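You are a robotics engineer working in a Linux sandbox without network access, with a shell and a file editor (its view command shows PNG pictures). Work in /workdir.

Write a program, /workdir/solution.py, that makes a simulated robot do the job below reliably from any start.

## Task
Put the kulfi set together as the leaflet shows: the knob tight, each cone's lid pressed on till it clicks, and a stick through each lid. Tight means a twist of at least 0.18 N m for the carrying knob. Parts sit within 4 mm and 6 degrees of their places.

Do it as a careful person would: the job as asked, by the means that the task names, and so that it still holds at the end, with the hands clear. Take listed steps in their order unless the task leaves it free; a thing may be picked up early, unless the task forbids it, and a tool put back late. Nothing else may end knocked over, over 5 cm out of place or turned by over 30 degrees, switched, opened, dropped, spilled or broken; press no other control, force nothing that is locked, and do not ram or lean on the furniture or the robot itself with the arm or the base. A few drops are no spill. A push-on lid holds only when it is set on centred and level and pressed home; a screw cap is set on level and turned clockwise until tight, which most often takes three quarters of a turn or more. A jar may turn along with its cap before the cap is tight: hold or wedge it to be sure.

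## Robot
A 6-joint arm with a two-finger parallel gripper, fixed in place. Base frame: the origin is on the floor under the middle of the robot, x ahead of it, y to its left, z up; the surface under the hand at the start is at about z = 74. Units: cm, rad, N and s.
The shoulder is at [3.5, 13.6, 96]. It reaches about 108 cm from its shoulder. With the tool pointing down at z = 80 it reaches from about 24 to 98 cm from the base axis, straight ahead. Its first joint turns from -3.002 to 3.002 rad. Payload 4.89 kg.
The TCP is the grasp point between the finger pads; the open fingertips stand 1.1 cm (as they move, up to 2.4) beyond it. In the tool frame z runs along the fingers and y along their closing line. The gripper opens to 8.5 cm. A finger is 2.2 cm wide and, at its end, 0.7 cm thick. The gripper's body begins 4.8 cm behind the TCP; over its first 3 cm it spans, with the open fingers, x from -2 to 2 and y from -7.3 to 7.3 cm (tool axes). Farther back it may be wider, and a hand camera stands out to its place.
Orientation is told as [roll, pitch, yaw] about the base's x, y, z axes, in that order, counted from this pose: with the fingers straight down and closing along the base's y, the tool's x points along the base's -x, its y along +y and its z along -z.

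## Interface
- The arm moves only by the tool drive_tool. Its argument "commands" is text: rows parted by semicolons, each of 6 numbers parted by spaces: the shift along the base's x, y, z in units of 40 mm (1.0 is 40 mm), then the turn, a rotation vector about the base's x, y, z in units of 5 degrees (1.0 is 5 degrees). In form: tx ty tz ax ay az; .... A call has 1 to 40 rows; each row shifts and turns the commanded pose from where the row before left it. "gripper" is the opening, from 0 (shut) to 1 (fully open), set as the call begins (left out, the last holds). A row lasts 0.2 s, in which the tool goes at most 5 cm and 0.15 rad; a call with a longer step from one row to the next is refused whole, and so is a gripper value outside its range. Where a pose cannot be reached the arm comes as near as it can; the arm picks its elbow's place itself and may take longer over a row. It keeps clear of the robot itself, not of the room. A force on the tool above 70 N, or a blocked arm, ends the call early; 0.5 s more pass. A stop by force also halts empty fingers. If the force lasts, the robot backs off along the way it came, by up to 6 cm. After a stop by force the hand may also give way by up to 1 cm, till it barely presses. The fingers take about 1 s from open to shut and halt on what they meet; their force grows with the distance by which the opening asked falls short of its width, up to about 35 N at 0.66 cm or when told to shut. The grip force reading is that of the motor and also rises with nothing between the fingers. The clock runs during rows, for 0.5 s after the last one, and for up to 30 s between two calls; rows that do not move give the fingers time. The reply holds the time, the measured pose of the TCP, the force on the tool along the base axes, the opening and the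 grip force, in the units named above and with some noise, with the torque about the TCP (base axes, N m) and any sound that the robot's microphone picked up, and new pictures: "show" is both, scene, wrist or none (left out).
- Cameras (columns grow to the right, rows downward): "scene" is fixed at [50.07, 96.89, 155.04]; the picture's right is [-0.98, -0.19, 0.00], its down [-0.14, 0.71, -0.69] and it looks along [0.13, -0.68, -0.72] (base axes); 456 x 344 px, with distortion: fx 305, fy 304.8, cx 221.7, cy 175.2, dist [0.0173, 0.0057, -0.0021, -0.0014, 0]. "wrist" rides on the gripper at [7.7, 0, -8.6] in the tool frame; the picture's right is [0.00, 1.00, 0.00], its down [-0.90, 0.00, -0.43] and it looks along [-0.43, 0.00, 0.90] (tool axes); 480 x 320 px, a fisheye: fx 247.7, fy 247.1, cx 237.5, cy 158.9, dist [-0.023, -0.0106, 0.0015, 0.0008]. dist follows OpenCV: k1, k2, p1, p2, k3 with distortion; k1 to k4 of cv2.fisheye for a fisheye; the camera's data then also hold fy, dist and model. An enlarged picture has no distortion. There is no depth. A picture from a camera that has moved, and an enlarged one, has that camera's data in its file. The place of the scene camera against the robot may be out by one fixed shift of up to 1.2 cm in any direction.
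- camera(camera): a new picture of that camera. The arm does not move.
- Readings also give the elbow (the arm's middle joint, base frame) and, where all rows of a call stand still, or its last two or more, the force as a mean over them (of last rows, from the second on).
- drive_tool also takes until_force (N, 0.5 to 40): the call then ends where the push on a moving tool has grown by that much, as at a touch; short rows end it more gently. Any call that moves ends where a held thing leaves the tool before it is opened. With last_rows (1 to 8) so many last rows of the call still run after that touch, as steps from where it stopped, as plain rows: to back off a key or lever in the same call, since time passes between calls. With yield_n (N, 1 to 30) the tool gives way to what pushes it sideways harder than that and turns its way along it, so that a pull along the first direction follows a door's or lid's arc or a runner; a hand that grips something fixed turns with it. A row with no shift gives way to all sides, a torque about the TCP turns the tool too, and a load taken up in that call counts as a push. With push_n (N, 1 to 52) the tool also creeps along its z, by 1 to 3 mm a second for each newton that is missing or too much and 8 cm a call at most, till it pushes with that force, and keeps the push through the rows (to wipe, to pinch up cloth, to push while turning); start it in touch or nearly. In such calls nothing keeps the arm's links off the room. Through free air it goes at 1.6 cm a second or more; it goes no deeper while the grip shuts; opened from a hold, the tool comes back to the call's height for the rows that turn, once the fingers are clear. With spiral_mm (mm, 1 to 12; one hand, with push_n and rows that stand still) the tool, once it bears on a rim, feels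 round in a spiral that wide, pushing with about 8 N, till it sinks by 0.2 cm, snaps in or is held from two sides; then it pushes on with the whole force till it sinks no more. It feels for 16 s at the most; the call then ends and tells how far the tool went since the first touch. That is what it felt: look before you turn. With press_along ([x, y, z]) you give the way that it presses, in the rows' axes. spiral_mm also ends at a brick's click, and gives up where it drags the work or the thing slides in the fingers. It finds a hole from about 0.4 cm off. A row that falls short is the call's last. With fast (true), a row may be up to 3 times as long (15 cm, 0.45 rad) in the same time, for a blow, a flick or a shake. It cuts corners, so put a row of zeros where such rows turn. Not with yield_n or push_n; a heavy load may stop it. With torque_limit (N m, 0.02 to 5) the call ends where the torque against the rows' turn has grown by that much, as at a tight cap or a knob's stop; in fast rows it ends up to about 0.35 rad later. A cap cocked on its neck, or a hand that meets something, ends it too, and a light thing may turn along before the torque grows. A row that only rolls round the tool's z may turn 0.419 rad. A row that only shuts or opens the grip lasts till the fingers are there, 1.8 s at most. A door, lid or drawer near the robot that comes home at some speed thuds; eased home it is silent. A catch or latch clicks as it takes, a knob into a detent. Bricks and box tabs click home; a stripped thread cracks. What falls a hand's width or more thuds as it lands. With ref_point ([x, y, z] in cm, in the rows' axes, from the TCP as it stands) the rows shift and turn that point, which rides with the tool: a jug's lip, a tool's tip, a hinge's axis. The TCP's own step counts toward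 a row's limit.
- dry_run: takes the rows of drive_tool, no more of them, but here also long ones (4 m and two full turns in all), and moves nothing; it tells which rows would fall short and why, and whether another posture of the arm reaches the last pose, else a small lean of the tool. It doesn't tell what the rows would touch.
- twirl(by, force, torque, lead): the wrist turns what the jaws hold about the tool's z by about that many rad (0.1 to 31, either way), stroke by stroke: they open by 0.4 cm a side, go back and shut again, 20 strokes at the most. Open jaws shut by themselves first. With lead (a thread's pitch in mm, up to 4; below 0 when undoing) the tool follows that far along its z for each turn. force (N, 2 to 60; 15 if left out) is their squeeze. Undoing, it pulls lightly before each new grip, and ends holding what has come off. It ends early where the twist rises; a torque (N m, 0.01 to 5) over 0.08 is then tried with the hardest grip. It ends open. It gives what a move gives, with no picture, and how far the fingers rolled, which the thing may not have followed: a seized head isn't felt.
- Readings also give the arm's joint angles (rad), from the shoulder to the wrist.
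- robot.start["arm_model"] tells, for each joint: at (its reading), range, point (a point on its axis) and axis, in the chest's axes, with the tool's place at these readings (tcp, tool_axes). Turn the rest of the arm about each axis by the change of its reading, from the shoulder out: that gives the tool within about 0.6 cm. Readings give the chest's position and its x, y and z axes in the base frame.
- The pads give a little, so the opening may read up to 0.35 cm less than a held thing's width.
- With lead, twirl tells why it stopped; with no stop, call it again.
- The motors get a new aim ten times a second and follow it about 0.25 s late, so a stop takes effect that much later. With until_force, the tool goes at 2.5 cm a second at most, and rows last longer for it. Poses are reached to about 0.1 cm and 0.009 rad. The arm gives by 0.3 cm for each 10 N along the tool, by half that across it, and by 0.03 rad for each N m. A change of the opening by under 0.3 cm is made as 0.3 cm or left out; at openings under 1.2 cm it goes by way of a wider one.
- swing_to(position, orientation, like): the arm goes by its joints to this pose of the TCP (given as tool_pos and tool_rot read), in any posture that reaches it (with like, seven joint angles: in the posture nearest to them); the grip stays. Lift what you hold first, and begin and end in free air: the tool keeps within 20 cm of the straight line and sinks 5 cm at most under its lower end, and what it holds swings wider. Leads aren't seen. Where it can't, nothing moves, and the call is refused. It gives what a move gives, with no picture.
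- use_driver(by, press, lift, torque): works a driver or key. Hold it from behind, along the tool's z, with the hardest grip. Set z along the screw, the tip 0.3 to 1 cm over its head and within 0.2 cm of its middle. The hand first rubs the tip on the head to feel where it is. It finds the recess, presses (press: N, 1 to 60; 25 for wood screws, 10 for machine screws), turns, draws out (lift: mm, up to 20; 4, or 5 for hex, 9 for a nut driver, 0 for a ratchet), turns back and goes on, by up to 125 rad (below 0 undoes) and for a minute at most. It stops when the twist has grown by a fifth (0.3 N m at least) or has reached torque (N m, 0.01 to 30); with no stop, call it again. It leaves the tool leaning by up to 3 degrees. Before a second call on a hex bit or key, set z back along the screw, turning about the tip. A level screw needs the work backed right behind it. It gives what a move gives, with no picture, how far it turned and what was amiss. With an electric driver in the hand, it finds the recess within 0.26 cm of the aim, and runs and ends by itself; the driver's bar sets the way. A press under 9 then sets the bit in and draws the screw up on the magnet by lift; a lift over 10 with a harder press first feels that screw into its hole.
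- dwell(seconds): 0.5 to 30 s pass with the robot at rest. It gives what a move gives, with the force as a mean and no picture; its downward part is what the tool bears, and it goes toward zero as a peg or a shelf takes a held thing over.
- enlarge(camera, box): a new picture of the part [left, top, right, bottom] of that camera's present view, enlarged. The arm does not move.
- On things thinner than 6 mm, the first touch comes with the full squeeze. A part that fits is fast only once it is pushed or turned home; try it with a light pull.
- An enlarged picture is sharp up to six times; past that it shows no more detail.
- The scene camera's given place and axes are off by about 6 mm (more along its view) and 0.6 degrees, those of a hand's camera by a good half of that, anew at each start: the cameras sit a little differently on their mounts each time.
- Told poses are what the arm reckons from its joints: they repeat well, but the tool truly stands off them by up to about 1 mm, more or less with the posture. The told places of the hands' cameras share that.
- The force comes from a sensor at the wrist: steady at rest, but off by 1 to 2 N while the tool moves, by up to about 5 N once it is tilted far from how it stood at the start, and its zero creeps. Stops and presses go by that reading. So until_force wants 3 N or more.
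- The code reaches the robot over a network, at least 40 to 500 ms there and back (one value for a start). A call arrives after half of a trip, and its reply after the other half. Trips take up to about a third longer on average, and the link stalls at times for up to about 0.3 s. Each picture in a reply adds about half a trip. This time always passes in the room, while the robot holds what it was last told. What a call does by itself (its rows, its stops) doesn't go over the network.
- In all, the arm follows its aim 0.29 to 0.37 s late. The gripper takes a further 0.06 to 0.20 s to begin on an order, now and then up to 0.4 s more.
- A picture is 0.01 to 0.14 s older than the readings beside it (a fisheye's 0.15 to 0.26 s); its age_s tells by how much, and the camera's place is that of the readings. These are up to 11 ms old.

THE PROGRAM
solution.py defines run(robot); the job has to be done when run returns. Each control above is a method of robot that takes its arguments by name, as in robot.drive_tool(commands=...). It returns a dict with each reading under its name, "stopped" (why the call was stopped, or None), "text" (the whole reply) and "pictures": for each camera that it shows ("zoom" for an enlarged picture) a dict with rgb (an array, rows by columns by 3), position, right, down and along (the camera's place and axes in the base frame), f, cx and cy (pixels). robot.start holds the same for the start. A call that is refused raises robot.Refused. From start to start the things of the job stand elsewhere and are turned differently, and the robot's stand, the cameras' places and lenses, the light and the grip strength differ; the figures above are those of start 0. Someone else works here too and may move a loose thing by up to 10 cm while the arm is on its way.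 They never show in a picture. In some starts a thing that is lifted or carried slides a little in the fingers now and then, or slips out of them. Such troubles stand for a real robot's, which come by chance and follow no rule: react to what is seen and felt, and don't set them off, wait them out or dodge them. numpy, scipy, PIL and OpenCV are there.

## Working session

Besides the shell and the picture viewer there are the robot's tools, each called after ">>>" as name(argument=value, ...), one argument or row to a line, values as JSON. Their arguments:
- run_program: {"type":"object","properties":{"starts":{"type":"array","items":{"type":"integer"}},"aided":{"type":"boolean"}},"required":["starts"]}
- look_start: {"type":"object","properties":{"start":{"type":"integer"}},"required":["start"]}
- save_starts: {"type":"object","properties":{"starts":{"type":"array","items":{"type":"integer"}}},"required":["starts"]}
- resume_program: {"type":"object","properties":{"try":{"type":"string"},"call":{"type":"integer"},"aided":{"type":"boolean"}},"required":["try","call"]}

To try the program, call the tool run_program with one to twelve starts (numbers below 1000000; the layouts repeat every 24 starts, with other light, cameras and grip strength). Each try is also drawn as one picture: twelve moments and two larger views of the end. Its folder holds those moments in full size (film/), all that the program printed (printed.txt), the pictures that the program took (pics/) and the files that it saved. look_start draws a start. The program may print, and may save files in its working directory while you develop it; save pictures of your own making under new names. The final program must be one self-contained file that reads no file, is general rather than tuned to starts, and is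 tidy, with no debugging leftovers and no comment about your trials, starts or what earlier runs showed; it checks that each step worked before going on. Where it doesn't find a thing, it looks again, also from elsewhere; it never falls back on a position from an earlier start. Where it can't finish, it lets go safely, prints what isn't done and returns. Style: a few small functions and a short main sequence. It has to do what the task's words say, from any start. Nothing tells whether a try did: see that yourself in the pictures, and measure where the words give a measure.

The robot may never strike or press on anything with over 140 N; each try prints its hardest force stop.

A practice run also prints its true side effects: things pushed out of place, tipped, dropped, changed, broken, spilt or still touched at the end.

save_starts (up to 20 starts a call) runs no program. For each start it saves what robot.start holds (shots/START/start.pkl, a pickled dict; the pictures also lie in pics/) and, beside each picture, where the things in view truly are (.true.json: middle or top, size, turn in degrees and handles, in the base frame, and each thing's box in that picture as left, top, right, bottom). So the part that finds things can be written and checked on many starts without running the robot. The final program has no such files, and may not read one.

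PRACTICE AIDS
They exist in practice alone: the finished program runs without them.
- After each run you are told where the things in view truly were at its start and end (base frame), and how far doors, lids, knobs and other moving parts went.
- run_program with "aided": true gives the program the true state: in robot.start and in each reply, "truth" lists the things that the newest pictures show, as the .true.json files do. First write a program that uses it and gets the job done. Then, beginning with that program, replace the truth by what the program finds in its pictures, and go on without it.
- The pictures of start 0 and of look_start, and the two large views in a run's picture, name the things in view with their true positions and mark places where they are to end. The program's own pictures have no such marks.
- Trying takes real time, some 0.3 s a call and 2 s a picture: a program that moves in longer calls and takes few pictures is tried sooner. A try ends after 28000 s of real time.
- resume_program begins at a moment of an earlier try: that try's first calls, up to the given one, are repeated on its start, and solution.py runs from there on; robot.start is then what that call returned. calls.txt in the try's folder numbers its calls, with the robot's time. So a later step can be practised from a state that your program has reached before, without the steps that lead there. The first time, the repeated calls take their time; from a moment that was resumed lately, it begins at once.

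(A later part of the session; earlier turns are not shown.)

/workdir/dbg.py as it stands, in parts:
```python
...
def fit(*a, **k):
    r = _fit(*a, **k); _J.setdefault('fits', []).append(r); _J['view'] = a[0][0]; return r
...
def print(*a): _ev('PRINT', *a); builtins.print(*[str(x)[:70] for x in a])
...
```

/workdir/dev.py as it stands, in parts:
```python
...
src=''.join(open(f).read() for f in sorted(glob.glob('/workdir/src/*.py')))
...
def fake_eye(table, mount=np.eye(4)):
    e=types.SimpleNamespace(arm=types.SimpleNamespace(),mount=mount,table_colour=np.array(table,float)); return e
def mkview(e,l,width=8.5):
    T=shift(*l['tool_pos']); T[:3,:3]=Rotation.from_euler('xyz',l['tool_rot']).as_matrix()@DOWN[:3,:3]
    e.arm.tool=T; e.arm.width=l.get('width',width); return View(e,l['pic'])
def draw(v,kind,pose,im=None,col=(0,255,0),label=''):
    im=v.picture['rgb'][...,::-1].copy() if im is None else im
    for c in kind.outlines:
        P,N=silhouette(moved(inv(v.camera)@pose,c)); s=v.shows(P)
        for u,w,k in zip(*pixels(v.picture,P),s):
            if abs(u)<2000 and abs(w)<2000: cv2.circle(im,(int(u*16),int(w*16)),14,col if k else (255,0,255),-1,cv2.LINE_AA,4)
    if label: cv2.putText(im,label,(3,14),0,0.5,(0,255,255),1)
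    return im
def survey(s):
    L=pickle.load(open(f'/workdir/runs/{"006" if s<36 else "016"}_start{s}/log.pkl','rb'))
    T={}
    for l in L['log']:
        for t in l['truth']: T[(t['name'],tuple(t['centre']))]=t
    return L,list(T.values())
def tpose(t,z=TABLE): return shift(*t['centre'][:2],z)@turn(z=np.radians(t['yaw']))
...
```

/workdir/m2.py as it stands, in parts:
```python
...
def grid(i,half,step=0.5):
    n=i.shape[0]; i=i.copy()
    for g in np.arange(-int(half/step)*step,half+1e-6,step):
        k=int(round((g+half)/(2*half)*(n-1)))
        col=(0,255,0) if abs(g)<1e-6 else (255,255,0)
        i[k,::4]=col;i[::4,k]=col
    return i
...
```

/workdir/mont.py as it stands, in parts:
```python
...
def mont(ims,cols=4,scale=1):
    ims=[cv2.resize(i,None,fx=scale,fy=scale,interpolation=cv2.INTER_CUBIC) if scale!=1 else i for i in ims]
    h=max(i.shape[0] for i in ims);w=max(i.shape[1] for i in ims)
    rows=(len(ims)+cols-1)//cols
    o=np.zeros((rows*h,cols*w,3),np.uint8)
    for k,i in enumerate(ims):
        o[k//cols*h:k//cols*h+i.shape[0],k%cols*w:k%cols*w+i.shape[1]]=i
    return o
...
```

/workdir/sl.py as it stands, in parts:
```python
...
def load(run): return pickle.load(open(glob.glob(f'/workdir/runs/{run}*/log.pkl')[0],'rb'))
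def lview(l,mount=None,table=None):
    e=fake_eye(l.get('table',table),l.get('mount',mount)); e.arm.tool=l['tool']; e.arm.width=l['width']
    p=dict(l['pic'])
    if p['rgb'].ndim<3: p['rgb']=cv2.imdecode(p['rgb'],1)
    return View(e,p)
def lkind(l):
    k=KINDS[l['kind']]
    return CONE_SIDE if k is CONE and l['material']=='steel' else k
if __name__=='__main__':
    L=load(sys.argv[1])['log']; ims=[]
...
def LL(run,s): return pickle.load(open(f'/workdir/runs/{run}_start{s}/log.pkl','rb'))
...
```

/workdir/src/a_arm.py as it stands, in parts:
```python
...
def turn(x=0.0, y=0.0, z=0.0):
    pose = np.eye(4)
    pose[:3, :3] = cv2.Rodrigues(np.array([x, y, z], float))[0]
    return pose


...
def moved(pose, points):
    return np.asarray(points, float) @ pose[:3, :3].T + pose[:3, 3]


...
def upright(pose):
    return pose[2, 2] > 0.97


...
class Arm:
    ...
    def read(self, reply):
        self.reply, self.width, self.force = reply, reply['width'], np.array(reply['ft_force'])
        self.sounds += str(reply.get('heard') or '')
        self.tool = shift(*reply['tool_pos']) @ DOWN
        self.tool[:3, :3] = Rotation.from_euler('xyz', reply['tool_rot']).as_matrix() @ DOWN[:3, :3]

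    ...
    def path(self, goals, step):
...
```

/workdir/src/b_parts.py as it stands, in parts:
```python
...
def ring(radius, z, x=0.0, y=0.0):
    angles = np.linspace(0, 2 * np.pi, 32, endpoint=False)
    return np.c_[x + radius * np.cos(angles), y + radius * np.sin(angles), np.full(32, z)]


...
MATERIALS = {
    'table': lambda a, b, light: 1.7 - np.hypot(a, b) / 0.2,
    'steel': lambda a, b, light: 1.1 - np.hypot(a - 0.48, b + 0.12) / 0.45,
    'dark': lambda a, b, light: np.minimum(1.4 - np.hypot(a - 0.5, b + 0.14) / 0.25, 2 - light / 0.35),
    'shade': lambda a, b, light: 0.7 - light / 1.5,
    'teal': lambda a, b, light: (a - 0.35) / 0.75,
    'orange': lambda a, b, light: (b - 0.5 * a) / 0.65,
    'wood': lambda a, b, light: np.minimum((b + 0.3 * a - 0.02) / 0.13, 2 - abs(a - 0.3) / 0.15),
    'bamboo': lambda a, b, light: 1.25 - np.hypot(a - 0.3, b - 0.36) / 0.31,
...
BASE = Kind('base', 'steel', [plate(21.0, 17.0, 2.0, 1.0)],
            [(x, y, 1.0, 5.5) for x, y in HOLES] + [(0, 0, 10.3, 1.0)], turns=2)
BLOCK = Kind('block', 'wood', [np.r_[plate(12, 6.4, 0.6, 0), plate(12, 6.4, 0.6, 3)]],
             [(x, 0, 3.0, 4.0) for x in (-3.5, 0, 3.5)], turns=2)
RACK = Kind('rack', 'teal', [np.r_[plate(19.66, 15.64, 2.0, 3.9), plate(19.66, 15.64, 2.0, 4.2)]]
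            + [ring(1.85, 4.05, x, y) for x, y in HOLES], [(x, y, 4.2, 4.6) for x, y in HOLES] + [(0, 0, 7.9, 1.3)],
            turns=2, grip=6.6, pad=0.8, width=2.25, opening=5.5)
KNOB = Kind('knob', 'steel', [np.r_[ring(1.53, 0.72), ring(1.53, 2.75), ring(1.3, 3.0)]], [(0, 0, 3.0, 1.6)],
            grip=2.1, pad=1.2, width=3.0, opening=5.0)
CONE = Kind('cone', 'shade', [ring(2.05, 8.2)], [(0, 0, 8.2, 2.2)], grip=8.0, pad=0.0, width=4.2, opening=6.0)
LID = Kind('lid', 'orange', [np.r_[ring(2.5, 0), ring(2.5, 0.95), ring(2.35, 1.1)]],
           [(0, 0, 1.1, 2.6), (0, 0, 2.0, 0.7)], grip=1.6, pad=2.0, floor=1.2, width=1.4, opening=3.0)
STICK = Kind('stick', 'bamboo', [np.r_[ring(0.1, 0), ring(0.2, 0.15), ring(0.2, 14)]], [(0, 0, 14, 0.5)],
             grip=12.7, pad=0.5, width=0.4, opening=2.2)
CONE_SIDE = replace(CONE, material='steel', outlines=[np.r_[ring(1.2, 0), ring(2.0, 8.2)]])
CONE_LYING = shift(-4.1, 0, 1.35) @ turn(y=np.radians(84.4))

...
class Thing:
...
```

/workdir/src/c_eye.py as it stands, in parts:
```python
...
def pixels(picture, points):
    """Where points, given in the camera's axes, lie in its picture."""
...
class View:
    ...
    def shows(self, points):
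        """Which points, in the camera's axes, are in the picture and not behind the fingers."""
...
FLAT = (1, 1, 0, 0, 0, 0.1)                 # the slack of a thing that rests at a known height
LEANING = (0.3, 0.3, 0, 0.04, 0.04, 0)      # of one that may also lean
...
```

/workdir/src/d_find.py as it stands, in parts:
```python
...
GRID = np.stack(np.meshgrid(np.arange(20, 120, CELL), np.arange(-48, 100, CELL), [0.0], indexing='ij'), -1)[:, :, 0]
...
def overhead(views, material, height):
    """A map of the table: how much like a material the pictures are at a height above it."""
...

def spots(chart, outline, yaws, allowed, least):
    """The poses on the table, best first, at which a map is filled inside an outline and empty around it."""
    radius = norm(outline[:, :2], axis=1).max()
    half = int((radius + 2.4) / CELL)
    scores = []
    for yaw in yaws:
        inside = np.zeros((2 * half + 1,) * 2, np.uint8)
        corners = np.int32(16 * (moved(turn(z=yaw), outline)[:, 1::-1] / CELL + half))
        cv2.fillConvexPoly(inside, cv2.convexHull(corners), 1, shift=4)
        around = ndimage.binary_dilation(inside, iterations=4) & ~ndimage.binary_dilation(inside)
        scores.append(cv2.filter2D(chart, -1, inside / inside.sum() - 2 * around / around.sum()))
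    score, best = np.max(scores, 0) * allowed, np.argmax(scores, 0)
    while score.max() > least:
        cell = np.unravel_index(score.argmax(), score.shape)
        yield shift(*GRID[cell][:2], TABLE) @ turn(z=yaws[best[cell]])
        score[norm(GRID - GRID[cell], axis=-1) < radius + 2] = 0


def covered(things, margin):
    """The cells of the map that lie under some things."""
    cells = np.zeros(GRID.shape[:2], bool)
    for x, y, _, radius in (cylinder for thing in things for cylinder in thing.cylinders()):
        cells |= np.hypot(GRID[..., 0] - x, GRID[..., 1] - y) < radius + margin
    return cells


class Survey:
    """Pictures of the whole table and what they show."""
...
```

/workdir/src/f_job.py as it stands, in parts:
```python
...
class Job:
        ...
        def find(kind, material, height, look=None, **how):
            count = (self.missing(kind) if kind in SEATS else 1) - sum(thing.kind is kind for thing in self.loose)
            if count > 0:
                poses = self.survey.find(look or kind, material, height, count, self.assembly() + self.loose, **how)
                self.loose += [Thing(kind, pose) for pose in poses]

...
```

View /workdir/v/a.png

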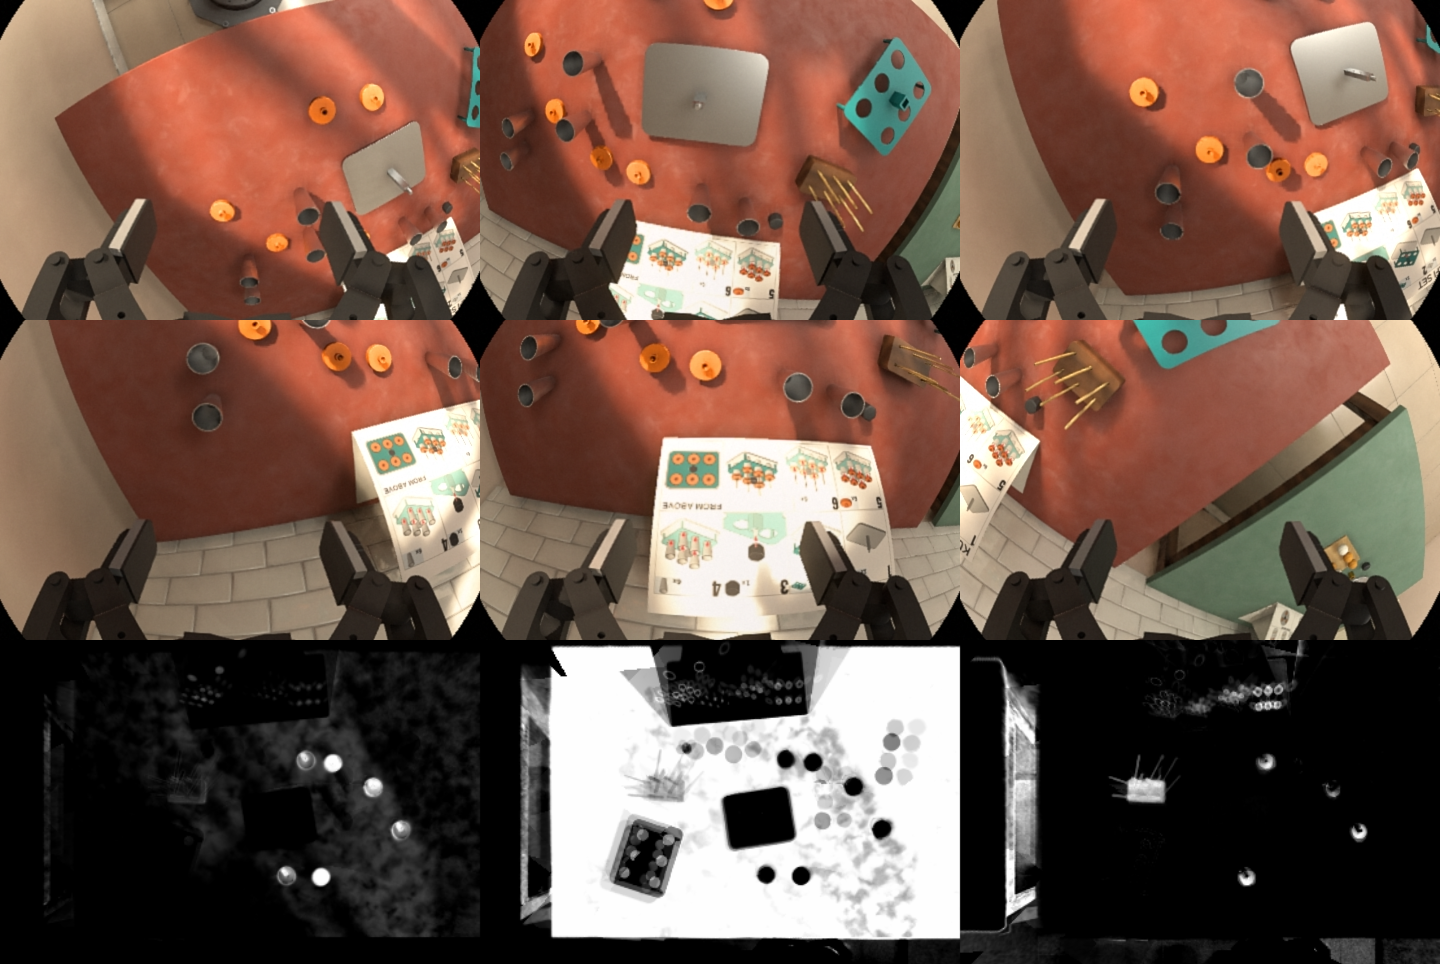

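```bash
cd /workdir && python3 ev.py 021 55 470 587 | cut -c1-130 | grep -v -e touch -e push_stick; for s in 52 54; do python3 ev.py 021 $s 0 999 | grep -B3 "has moved" | cut -c1-130; done;  python3 - <<'E'
from sl import *
ims=[]
L=LL('021',55)['log']
for s,i in ((55,97),(55,98),(55,99),(55,101),(55,107),(52,96),(52,97),(54,82)):
    l=LL('021',s)['log'][i]; v=lview(l); ims.append(draw(v,lkind(l),l['pose'],label=f"{s} {i} {l['kind']} {l['tag']} {l['share']:.2f}"))
cv2.imwrite('v/a.png',mont(ims,4,0.9))
E
```

```text
[472 t1214] lowered stick -0.02 off 0.03,0.05
[474 t1217] pick stick 85.9,45.1,74.5 tilt 16 spin 1.3 room 1.2
[478 t1226] #97 measure stick q=0.76 86.58,44.78,74.51 d 0.26,-0.65,-0.08 2,1,-0
[481 t1231] #98 measure stick q=0.84 86.51,45.24,74.51 d -0.32,-0.28,0.08 1,-1,-0
[482 t1231] STOP 86.24,44.74,87.67 -0,-0,-1 0.0  row 4: the held thing left the tool; the commanded pose is now the measured one
[483 t1236] PRINT stick: the fingers did not close on the stick
[507 t1288] SURVEY b(84,47) s(84,52) s(85,47) s(86,43)
[507 t1288] pick stick 86.5,43.4,74.5 tilt 8 spin 0.8 room 1.3
[511 t1298] #99 measure stick q=0.65 85.98,42.53,74.51 d 0.98,0.06,-0.14 -1,2,0
[514 t1303] #100 measure stick q=0.75 86.16,42.84,74.50 d 0.06,0.15,-0.01 -1,1,0
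[516 t1307] width 0.37
[518 t1314] #101 inspect stick q=0.79F 64.65,0.14,89.07 d -1.03,0.04,0.07 -0,-4,0
[522 t1329] lowered stick 0.06 off 0.03,0.00
[524 t1332] pick stick 85.3,47.2,74.5 tilt 8 spin -0.1 room 1.7
[528 t1340] #103 measure stick q=0.80 85.25,47.53,74.51 d -0.04,0.36,-0.00 -2,0,0
[531 t1346] #104 measure stick q=0.76 85.16,47.49,74.51 d 0.16,0.37,-0.03 -2,1,0
[533 t1350] width 0.41
[535 t1357] #105 inspect stick q=1.00 63.70,0.48,89.02 d -0.16,-0.00,0.02 0,-1,-0
[539 t1371] lowered stick -0.00 off 0.10,0.02
[541 t1375] pick stick 84.3,51.9,74.5 tilt 16 spin -0.1 room 8.2
[545 t1383] #107 measure stick q=0.20 83.76,52.56,74.53 d 0.30,0.80,-0.12 -4,1,1
[545 t1383] PRINT stick: the stick is not where it was expected
[569 t1436] SURVEY b(84,47) s(85,51)
[569 t1436] pick stick 85.0,50.7,74.5 tilt 16 spin -0.1 room 8.2
[573 t1445] #108 measure stick q=1.00 85.45,51.33,74.51 d -0.60,0.50,0.16 -2,-2,0
[576 t1451] #109 measure stick q=0.82 84.85,51.07,74.51 d 0.26,0.31,-0.08 -1,1,0
[578 t1455] width 0.41
[580 t1462] #110 inspect stick q=1.00 62.95,0.70,89.05 d 0.67,0.14,-0.21 -0,3,0
[584 t1478] lowered stick 0.00 off 0.05,0.01
[586 t1481] PRINT The kulfi set is put together.
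[587 t1483] real 1683
[460 t1150] pick stick 89.1,52.6,74.5 tilt 24 spin 0.0 room 8.1
[464 t1158] #96 measure stick q=0.64 89.06,52.14,74.50 d 0.23,-0.37,-0.10 -0,1,0
[467 t1163] #97 measure stick q=0.78 89.05,52.11,74.51 d 0.13,0.07,-0.06 -0,-2,0
[467 t1163] PRINT stick: the stick has moved
[409 t1022] pick stick 87.6,35.5,74.5 tilt 8 spin 0.0 room 8.2
[413 t1030] #92 measure stick q=0.56 87.37,35.62,74.52 d 0.18,0.20,-0.05 3,-0,-0
[416 t1035] #93 measure stick q=0.69 86.96,35.58,74.51 d 0.36,-0.64,-0.06 2,-1,-0
[416 t1035] PRINT stick: the stick has moved
```

View /workdir/v/a.png

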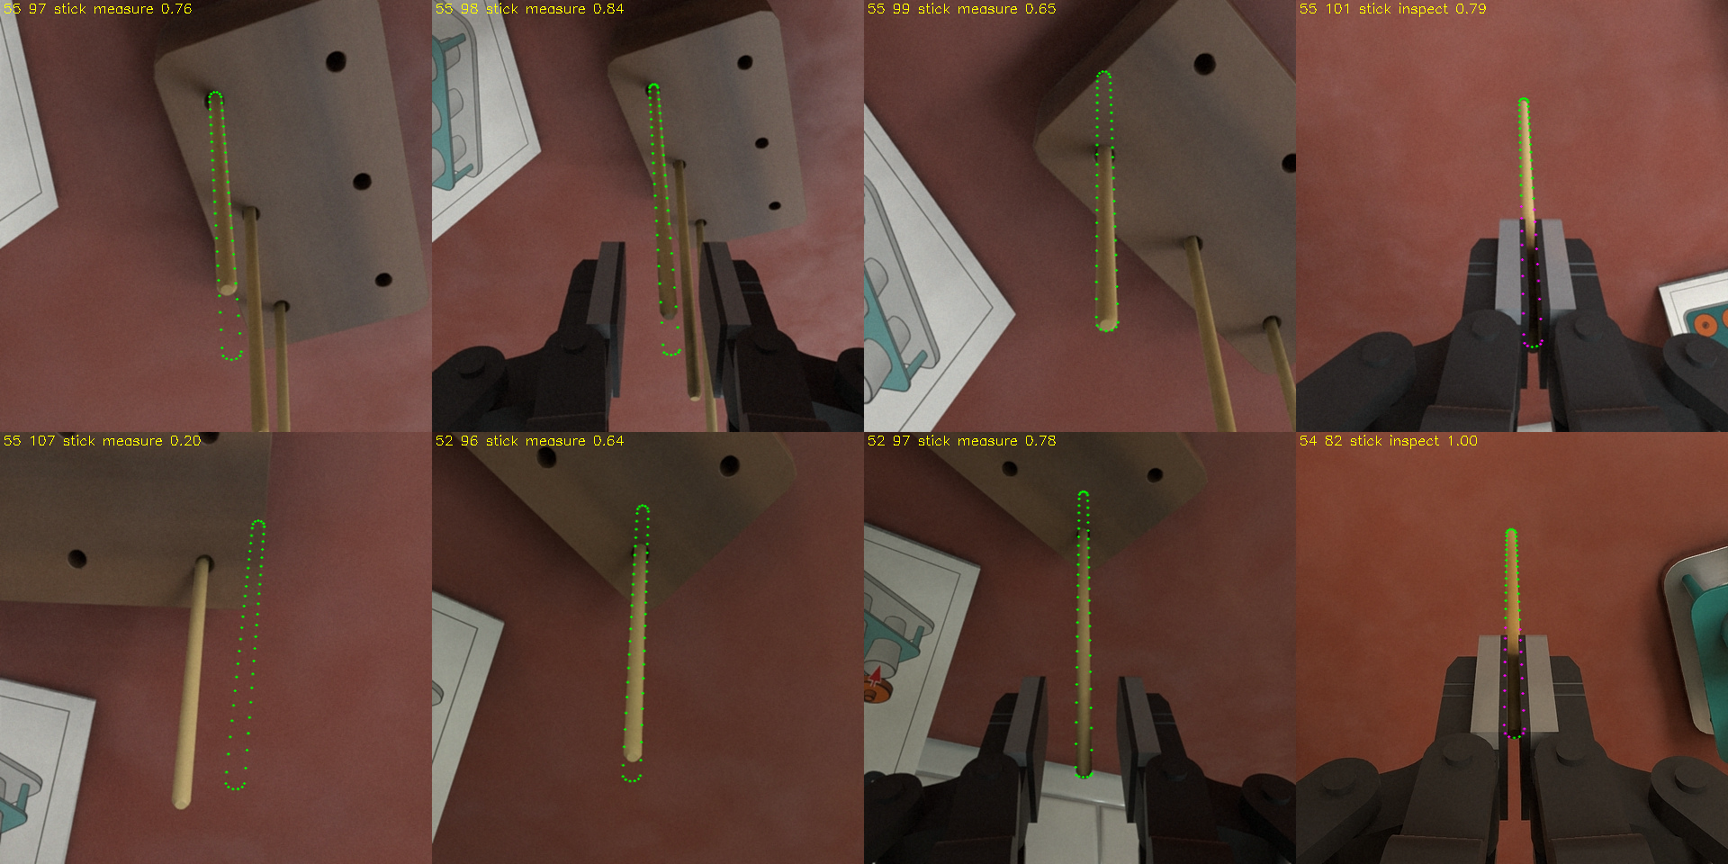

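```bash
cd /workdir && python3 ev.py 021 56 36 205 | cut -c1-120 | grep -e inspect -e lowered -e width -e STOP | head -40; python3 - <<'E'
from sl import *
L=LL('021',56); S=L['surveys'][1]
V=[lview(l,S['mount'],S['table']) for l in S['views']]
cv2.imwrite('v/a.png',mont([v.picture['rgb'][...,::-1] for v in V[:2]+V[4:8]],3,1))
E
```

```text
[44 t103] width 2.6
[46 t109] #2 inspect rack q=0.94F 64.31,13.76,86.23 d 0.19,0.02,0.34 0,-0,0
[48 t119] lowered rack 1.29 off -0.06,-0.07
[60 t143] width 3.01
[62 t149] #6 inspect knob q=0.82 64.35,13.95,88.91 d 0.18,0.06,-0.00 -0,-0,-0
[65 t154] lowered knob 0.91 off 0.03,0.10
[79 t346] width 4.19
[81 t351] #11 inspect cone q=0.92 68.77,14.57,84.50 d 0.02,0.06,0.00 0,0,-0
[84 t359] lowered cone -0.03 off 0.09,-0.01
[96 t382] width 4.19
[98 t387] #16 inspect cone q=0.98 59.98,13.13,84.48 d 0.01,0.11,-0.00 -0,-0,-0
[101 t395] lowered cone -0.02 off 0.07,0.02
[113 t420] width 4.25
[115 t426] #21 inspect cone q=0.69 69.75,8.24,84.50 d -0.02,-0.10,-0.00 -0,0,0
[118 t434] lowered cone -0.01 off 0.08,-0.02
[130 t456] width 4.25
[132 t461] #26 inspect cone q=0.98 67.58,20.68,84.52 d -0.07,0.12,-0.00 0,0,0
[135 t469] lowered cone 0.01 off 0.04,0.04
[147 t492] width 4.12
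[149 t498] #31 inspect cone q=0.83 61.00,6.84,84.46 d -0.02,-0.02,0.00 -0,0,1
[152 t506] lowered cone -0.03 off 0.09,-0.07
[164 t530] width 4.19
[166 t538] #36 inspect cone q=0.90 59.01,19.23,84.50 d 0.00,-0.04,-0.00 0,0,-0
[169 t546] lowered cone -0.01 off 0.09,-0.04
[181 t570] width 1.36
[183 t576] #41 inspect lid q=1.00F 68.66,14.50,95.61 d 0.14,0.07,-0.30 -1,-1,0
[186 t582] lowered lid 0.43 off 0.00,-0.01
[203 t616] width 1.36
[204 t616] STOP 70.67,-3.40,96.26 0,-0,-0 0.0 thud row 10: the held thing left the tool; the commanded pose is now the m
```

View /workdir/v/a.png

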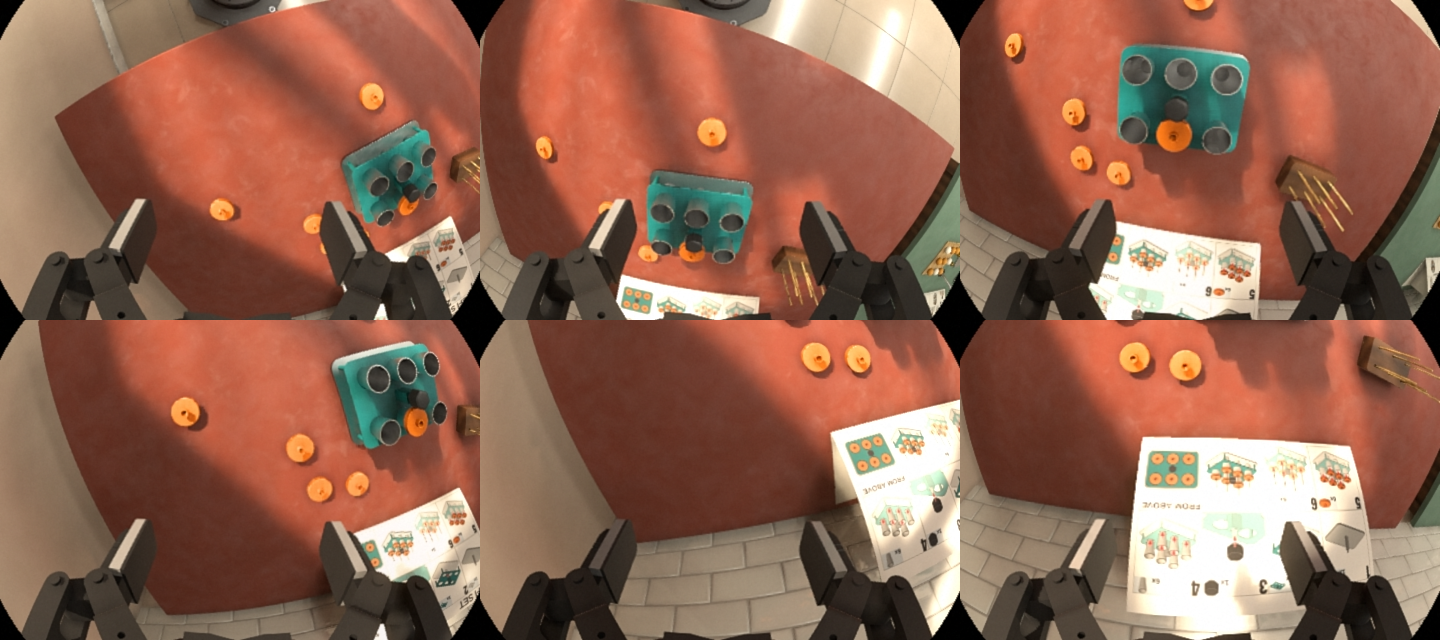

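```bash
cd /workdir && cat > sv.py <<'E'
# all surveys as lists of Views
from sl import *
def old(s):
    L,T=survey(s)
    e=fake_eye(np.median([l['pic']['rgb'][40:190,120:360] for l in L['log'][:6]],(0,1,2)))
    V=[mkview(e,l) for l in L['log']]
    t=[t for t in T if t['name']=='carrier base'][0]
    Z=[mkview(e,l) for l in L.get('zooms',[])] or V
    fit(Z,BASE,tpose(t),FLAT,mount_slack=(.5,.5,.5,.01,.01,.01),spans=(1.5,1,.6,.3,.15,.12))
    return V
def new(d,k=0):
    S=pickle.load(open(f'/workdir/runs/{d}/log.pkl','rb'))['surveys'][k]
    V=[lview(l,S['mount'],S['table']) for l in S['views']]
    for v in V: v.eye=V[0].eye
    return V
def allsv(pat='0[2-9][0-9]'):
    for s in range(24,48): yield str(s),old(s)
    for f in sorted(glob.glob(f'/workdir/runs/{pat}_start*/log.pkl')):
        d=f.split('/')[-2]
        try: yield d,new(d)
        except Exception as e: pass
def abl(v):
    rgb=cv2.GaussianBlur(v.picture['rgb'].astype(np.float32),(0,0),.7)
    r,g,b=np.moveaxis(np.log((rgb+8)/(v.eye.table_colour+8)),-1,0); return np.dstack([g-r,g-b,g])
def sample(V,P):
    o=[]
    for v in V:
        q=moved(inv(v.camera),P); q=q[v.shows(q)&(norm(q,axis=1)<50)]; c,r=pixels(v.picture,q); o.append(abl(v)[r.round().astype(int),c.round().astype(int)])
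    return np.vstack(o)
E
cat > t6.py <<'E'
from sv import *
import matplotlib; matplotlib.use('Agg'); import matplotlib.pyplot as plt
MATERIALS['o2']=lambda a,b,l: np.minimum((b+.4*a)/.4,(0.3+.3*l-a)/.15)
D={k:[] for k in ('lid','table','block')}; rng=np.random.default_rng(0)
for n,V in allsv():
    S=Survey(V)
    lids=S.find(LID,'o2',1.0,6,least=.1); bl=S.find(BLOCK,'wood',2.5,1,[Thing(LID,p) for p in lids],least=.1)
    D['lid'].append(sample(V,np.vstack([moved(p,ring(1.8,1.1))[::4] for p in lids])))
    if bl: D['block'].append(sample(V,moved(bl[0],[(x,y,3) for x in np.arange(-5,6) for y in (-2.6,0,2.6)])))
    m=ndimage.binary_erosion(S.bare>.3,iterations=8); P=GRID[m]; D['table'].append(sample(V,P[rng.choice(len(P),200)]+(0,0,74)))
pickle.dump(D,open('v/col.pkl','wb'))
f,ax=plt.subplots(1,3,figsize=(17,6))
for k,c in (('table','r'),('lid','orange'),('block','g')):
    X=np.vstack(D[k]); ax[0].plot(X[:,0],X[:,1],'.',c=c,ms=1.5); ax[1].plot(X[:,2],X[:,0],'.',c=c,ms=1.5); ax[2].plot(X[:,2],X[:,1]+.4*X[:,0],'.',c=c,ms=1.5)
for a,t in zip(ax,('a vs b','light vs a','light vs b+.4a')): a.grid(); a.set_title(t)
ax[0].axis((-.5,.7,-.4,1.4)); ax[1].axis((-1.3,1.2,-.5,.7)); ax[2].axis((-1.3,1.2,-.3,1.3))
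plt.tight_layout(); plt.savefig('v/a.png',dpi=90)
E
python3 t6.py 2>&1 | tail -3
```

```text
    import matplotlib; matplotlib.use('Agg'); import matplotlib.pyplot as plt
    ^^^^^^^^^^^^^^^^^
ModuleNotFoundError: No module named 'matplotlib'
```

View /workdir/v/a.png

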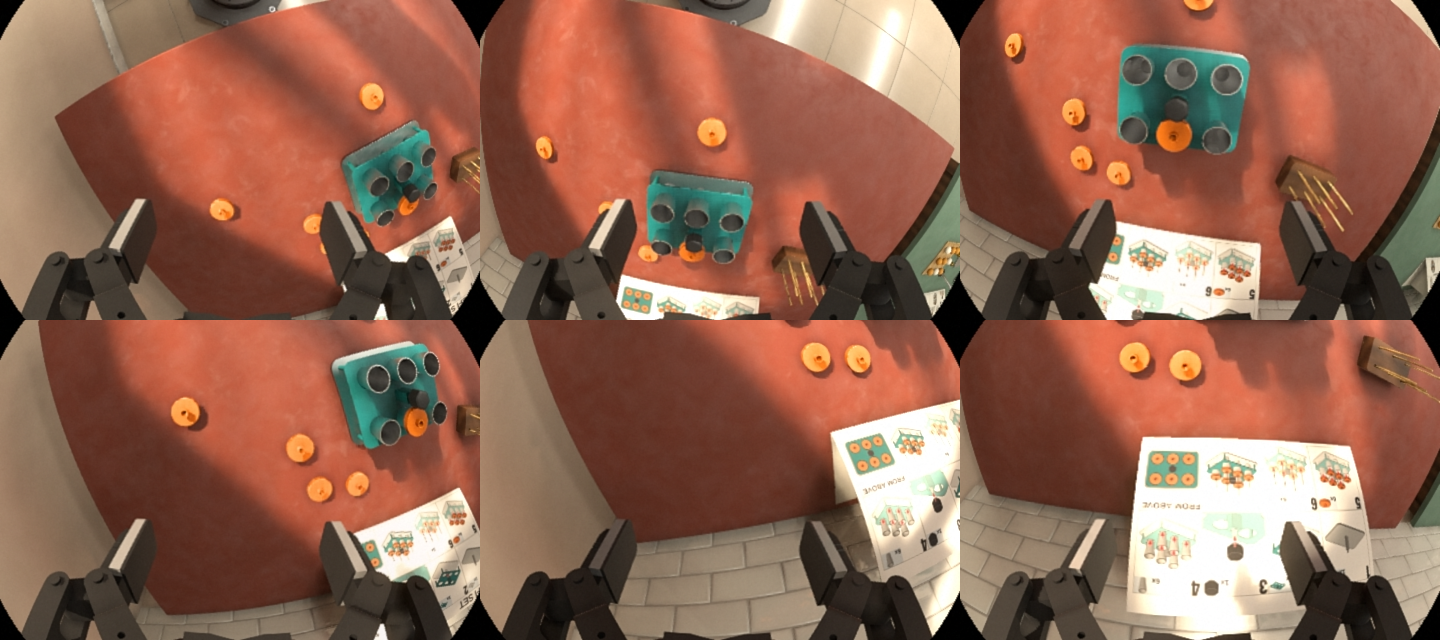

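```bash
cd /workdir && cat >> sv.py <<'E'
def plot(sets,ax,title,n=480):
    im=np.full((n,n,3),255,np.uint8); f=lambda x,y:((np.asarray(x)-ax[0])/(ax[1]-ax[0])*n,(ax[3]-np.asarray(y))/(ax[3]-ax[2])*n)
    for t in np.arange(-2,2.01,.2):
        u,w=f(t,t); cv2.line(im,(int(u),0),(int(u),n),(220,)*3); cv2.line(im,(0,int(w)),(n,int(w)),(220,)*3)
        cv2.putText(im,f'{t:.1f}',(int(u),n-3),0,.35,(0,0,0)); cv2.putText(im,f'{t:.1f}',(0,int(w)),0,.35,(0,0,0))
    for x,y,c in sets:
        u,w=f(x,y); k=(u>0)&(u<n-1)&(w>0)&(w<n-1); im[w[k].astype(int),u[k].astype(int)]=c
    cv2.putText(im,title,(40,15),0,.5,(0,0,0)); return im
E
sed -i '/matplotlib/d; /^f,ax=/,$d' t6.py; cat >> t6.py <<'E'
X=[(np.vstack(D[k]),c) for k,c in (('table',(0,0,200)),('lid',(255,100,0)),('block',(0,150,0)))]
cv2.imwrite('v/a.png',np.hstack([plot([(x[:,0],x[:,1],c) for x,c in X],(-.5,.7,-.4,1.4),'x a, y b'),plot([(x[:,2],x[:,0],c) for x,c in X],(-1.3,1.2,-.5,.7),'x light, y a'),plot([(x[:,2],x[:,1]+.4*x[:,0],c) for x,c in X],(-1.3,1.2,-.3,1.3),'x light, y b+.4a')]))
E
python3 t6.py 2>&1 | tail -3
```

```text
(no output)
```

View /workdir/v/a.png

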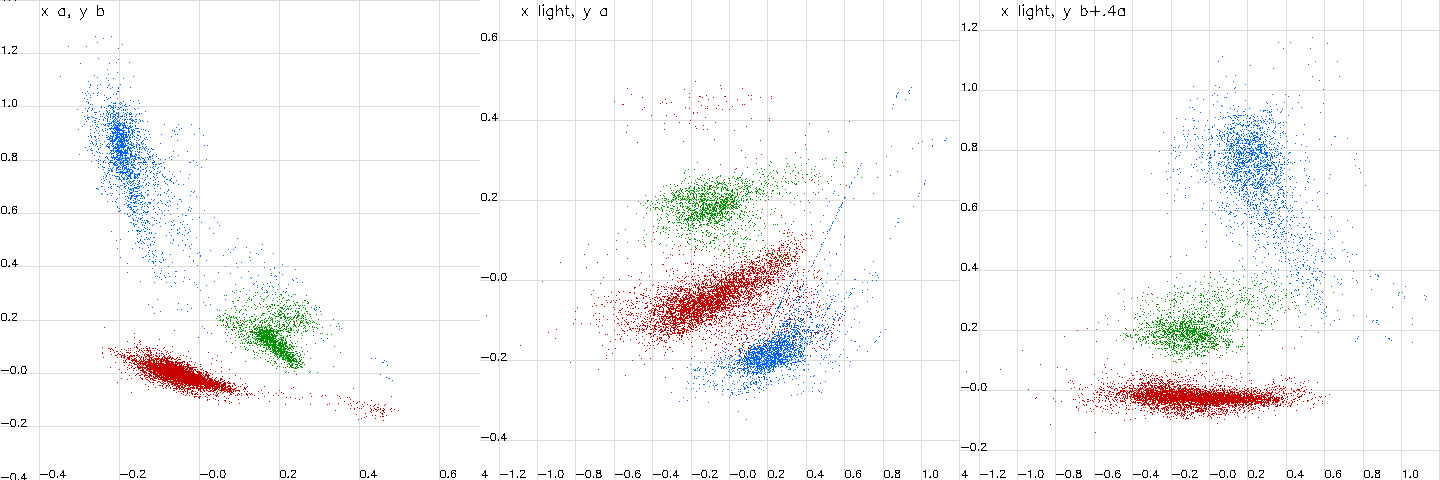

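```bash
cd /workdir && python3 - <<'E'
def sub(f,a,b):
    s=open(f).read(); assert a in s,(f,a); open(f,'w').write(s.replace(a,b))
sub('src/b_parts.py',"1.7 - np.hypot(a, b) / 0.2,","np.minimum(1.7 - abs(b + 0.4 * a + 0.02) / 0.08, 2.2 - abs(a + 0.05) / 0.14),")
sub('src/b_parts.py',"(b - 0.5 * a) / 0.65,","""np.minimum((b + 0.4 * a) / np.clip(0.7 - 0.6 * light, 0.25, 0.7),
                                             (0.2 + 0.45 * np.maximum(light, 0) - a) / 0.15),""")
sub('src/b_parts.py',"np.minimum((b + 0.3 * a - 0.02) / 0.13, 2 - abs(a - 0.3) / 0.15)","np.minimum((b + 0.4 * a) / 0.17, 2.2 - abs(a - 0.23) / 0.11)")
sub('src/b_parts.py',"CONE_LYING =","STICK_IN_BLOCK = replace(STICK, outlines=[np.r_[ring(0.2, 2.5), ring(0.2, 14)]])\nCONE_LYING =")
sub('src/b_parts.py',"[(0, 0, 8.2, 2.2)]","[(0, 0, 7.9, 2.2)]")
E
cat > t2.py <<'E'
from sv import *
import inspect
def scores(S,kind,mat,h,others,rest=np.eye(4)):
    yaws = np.arange(0, 2 * np.pi, 0.13)[:49 if not upright(rest) else 25 if kind.turns == 2 else 1]
    allowed = ~covered(others, 0.5) & (S.top | (kind in (BASE,RACK)))
    return [x[1] for _,x in zip(range(8),spots2(overhead(S.views,mat,h),moved(rest,kind.outlines[0]),yaws,allowed,.03))]+[0]*9
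t=src[src.index('def spots('):src.index('def covered(')].replace('def spots','def spots2').replace('@ turn(z=yaws[best[cell]])','@ turn(z=yaws[best[cell]]), score.max()'); exec(t)
if __name__=='__main__':
  R={}
  for n,V in allsv(*sys.argv[1:]):
    S=Survey(V); others=[]
    for kind,mat,h,k,rest in ((BASE,'steel',1,1,None),(RACK,'teal',4,1,None),(LID,'orange',1,6,None),(BLOCK,'wood',2.5,1,None),(CONE,'dark',8.2,6,None),(KNOB,'dark',1.8,1,None),(CONE_SIDE,'steel',2.3,0,CONE_LYING)):
        rest=np.eye(4) if rest is None else rest
        sc=scores(S,kind,mat,h,others,rest); R.setdefault(kind.name+mat,[]).append((sc[k-1] if k else 9,sc[k],n))
        others+=[Thing(kind,p) for p in S.find(kind,mat,h,k,others,rest,.1)]
  for k,r in R.items(): print(k,'weakest true',[f'{a:.2f}/{b:.2f}@{n}' for a,b,n in sorted(r)[:3]],'best false',[f'{a:.2f}/{b:.2f}@{n}' for a,b,n in sorted(r,key=lambda x:-x[1])[:3]])
E
python3 t2.py; python3 - <<'E'
import sys; sys.path.insert(0,'/workdir')
from sl import *
for s in (52,54,55):
    o=[]
    for l in LL('021',s)['log']:
        if l['kind']=='stick' and l['tag']=='measure':
            v=lview(l); F=[fit([v],STICK_IN_BLOCK,l['guess'],LEANING,spans=sp) for sp in ((0.3, 0.2, 0.12), (1.2, 0.8, 0.5, 0.3, 0.2, 0.12),(2.4,1.6,1,.6,.3,.2,.12))]
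            p,q=max(F,key=lambda r:r[1]); g=moved(p,(0,0,12.7)); o.append(f"{'/'.join(f'{f[1]*100:.0f}' for f in F)} {g[0]:.2f},{g[1]:.2f} t{np.degrees(np.arccos(p[2,2])):.0f}")
    for i in range(0,len(o),4): print(s,' | '.join(o[i:i+4]))
E
```

```text
basesteel weakest true ['0.72/0.34@29', '0.73/0.16@021_start54', '0.76/0.37@021_start51'] best false ['0.79/0.45@27', '0.82/0.43@37', '0.85/0.41@39']
rackteal weakest true ['0.68/0.13@38', '0.70/0.06@30', '0.70/0.15@28'] best false ['0.71/0.23@27', '0.75/0.18@29', '0.71/0.18@45']
lidorange weakest true ['0.69/0.03@46', '0.72/0.06@021_start54', '0.72/0.08@47'] best false ['0.74/0.14@26', '0.78/0.10@021_start52', '0.81/0.08@42']
blockwood weakest true ['0.14/0.05@24', '0.24/0.17@26', '0.29/0.22@45'] best false ['0.33/0.28@021_start52', '0.51/0.25@41', '0.46/0.24@25']
conedark weakest true ['0.23/0.19@37', '0.23/0.17@35', '0.24/0.24@26'] best false ['0.67/0.29@28', '0.43/0.27@46', '0.78/0.27@021_start52']
knobdark weakest true ['0.48/0.35@021_start54', '0.55/0.21@021_start56', '0.55/0.21@021_start51'] best false ['0.65/0.43@37', '0.63/0.38@35', '0.48/0.35@021_start54']
conesteel weakest true ['9.00/0.24@021_start56', '9.00/0.24@46', '9.00/0.25@021_start55'] best false ['9.00/0.48@26', '9.00/0.46@021_start52', '9.00/0.45@44']
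52 77/94/94 82.55,46.15 t2 | 81/96/96 82.52,46.17 t3 | 96/94/94 86.40,45.43 t1 | 92/90/92 86.36,45.36 t0
52 83/100/100 83.91,49.80 t2 | 83/100/100 83.94,49.81 t3 | 81/100/100 87.46,48.37 t3 | 87/100/100 87.47,48.38 t3
52 100/100/100 85.37,53.35 t3 | 85/100/100 85.41,53.36 t3 | 8/85/85 89.28,52.14 t0 | 87/87/87 89.28,52.19 t1
52 81/100/100 88.70,51.94 t4 | 87/87/88 88.65,51.90 t1
54 88/100/100 80.67,39.67 t2 | 100/100/100 80.67,39.70 t2 | 79/96/98 82.52,35.95 t4 | 75/87/90 82.60,36.49 t3
54 81/87/87 84.39,32.87 t2 | 79/100/100 83.95,32.81 t4 | 71/83/83 83.31,42.48 t3 | 85/85/85 82.85,42.29 t3
54 10/94/100 86.22,38.87 t3 | 98/100/100 86.21,38.87 t3 | 6/83/83 87.30,36.37 t3 | 71/87/83 87.43,36.32 t3
54 73/75/75 86.63,36.04 t3 | 75/75/75 86.66,36.06 t3
55 81/98/98 82.59,43.63 t2 | 98/98/98 82.57,43.56 t3 | 96/94/96 81.44,47.19 t3 | 100/100/100 81.45,47.22 t3
55 33/88/88 80.95,50.72 t4 | 98/100/100 80.92,50.71 t4 | 56/69/71 86.24,44.76 t2 | 77/77/77 86.22,44.83 t2
55 73/81/81 86.62,43.49 t2 | 75/75/75 86.36,42.90 t1 | 88/100/100 85.47,47.19 t2 | 87/100/100 85.54,47.21 t2
55 4/13/94 84.86,50.74 t2 | 98/100/100 85.14,50.84 t3 | 96/98/98 85.17,50.81 t3
```

```bash
cd /workdir && cat > t3.py <<'E'
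from t2 import *
ims=[]
for n in sys.argv[1:]:
    V=old(int(n)) if n.isdigit() else new(*(n.split(':')[:1]+[int(k) for k in n.split(':')[1:]])); S=Survey(V)
    m=[S.bare*.6+S.top*.4,overhead(V,'dark',8.2),overhead(V,'wood',2.5)]
    ims+=[(x[::-1,::-1]*255).astype(np.uint8)[...,None].repeat(3,2) for x in m]
cv2.imwrite('v/a.png',mont(ims,3,1.3))
E
python3 t3.py 37 26 24 021_start52
```

```text
(no output)
```

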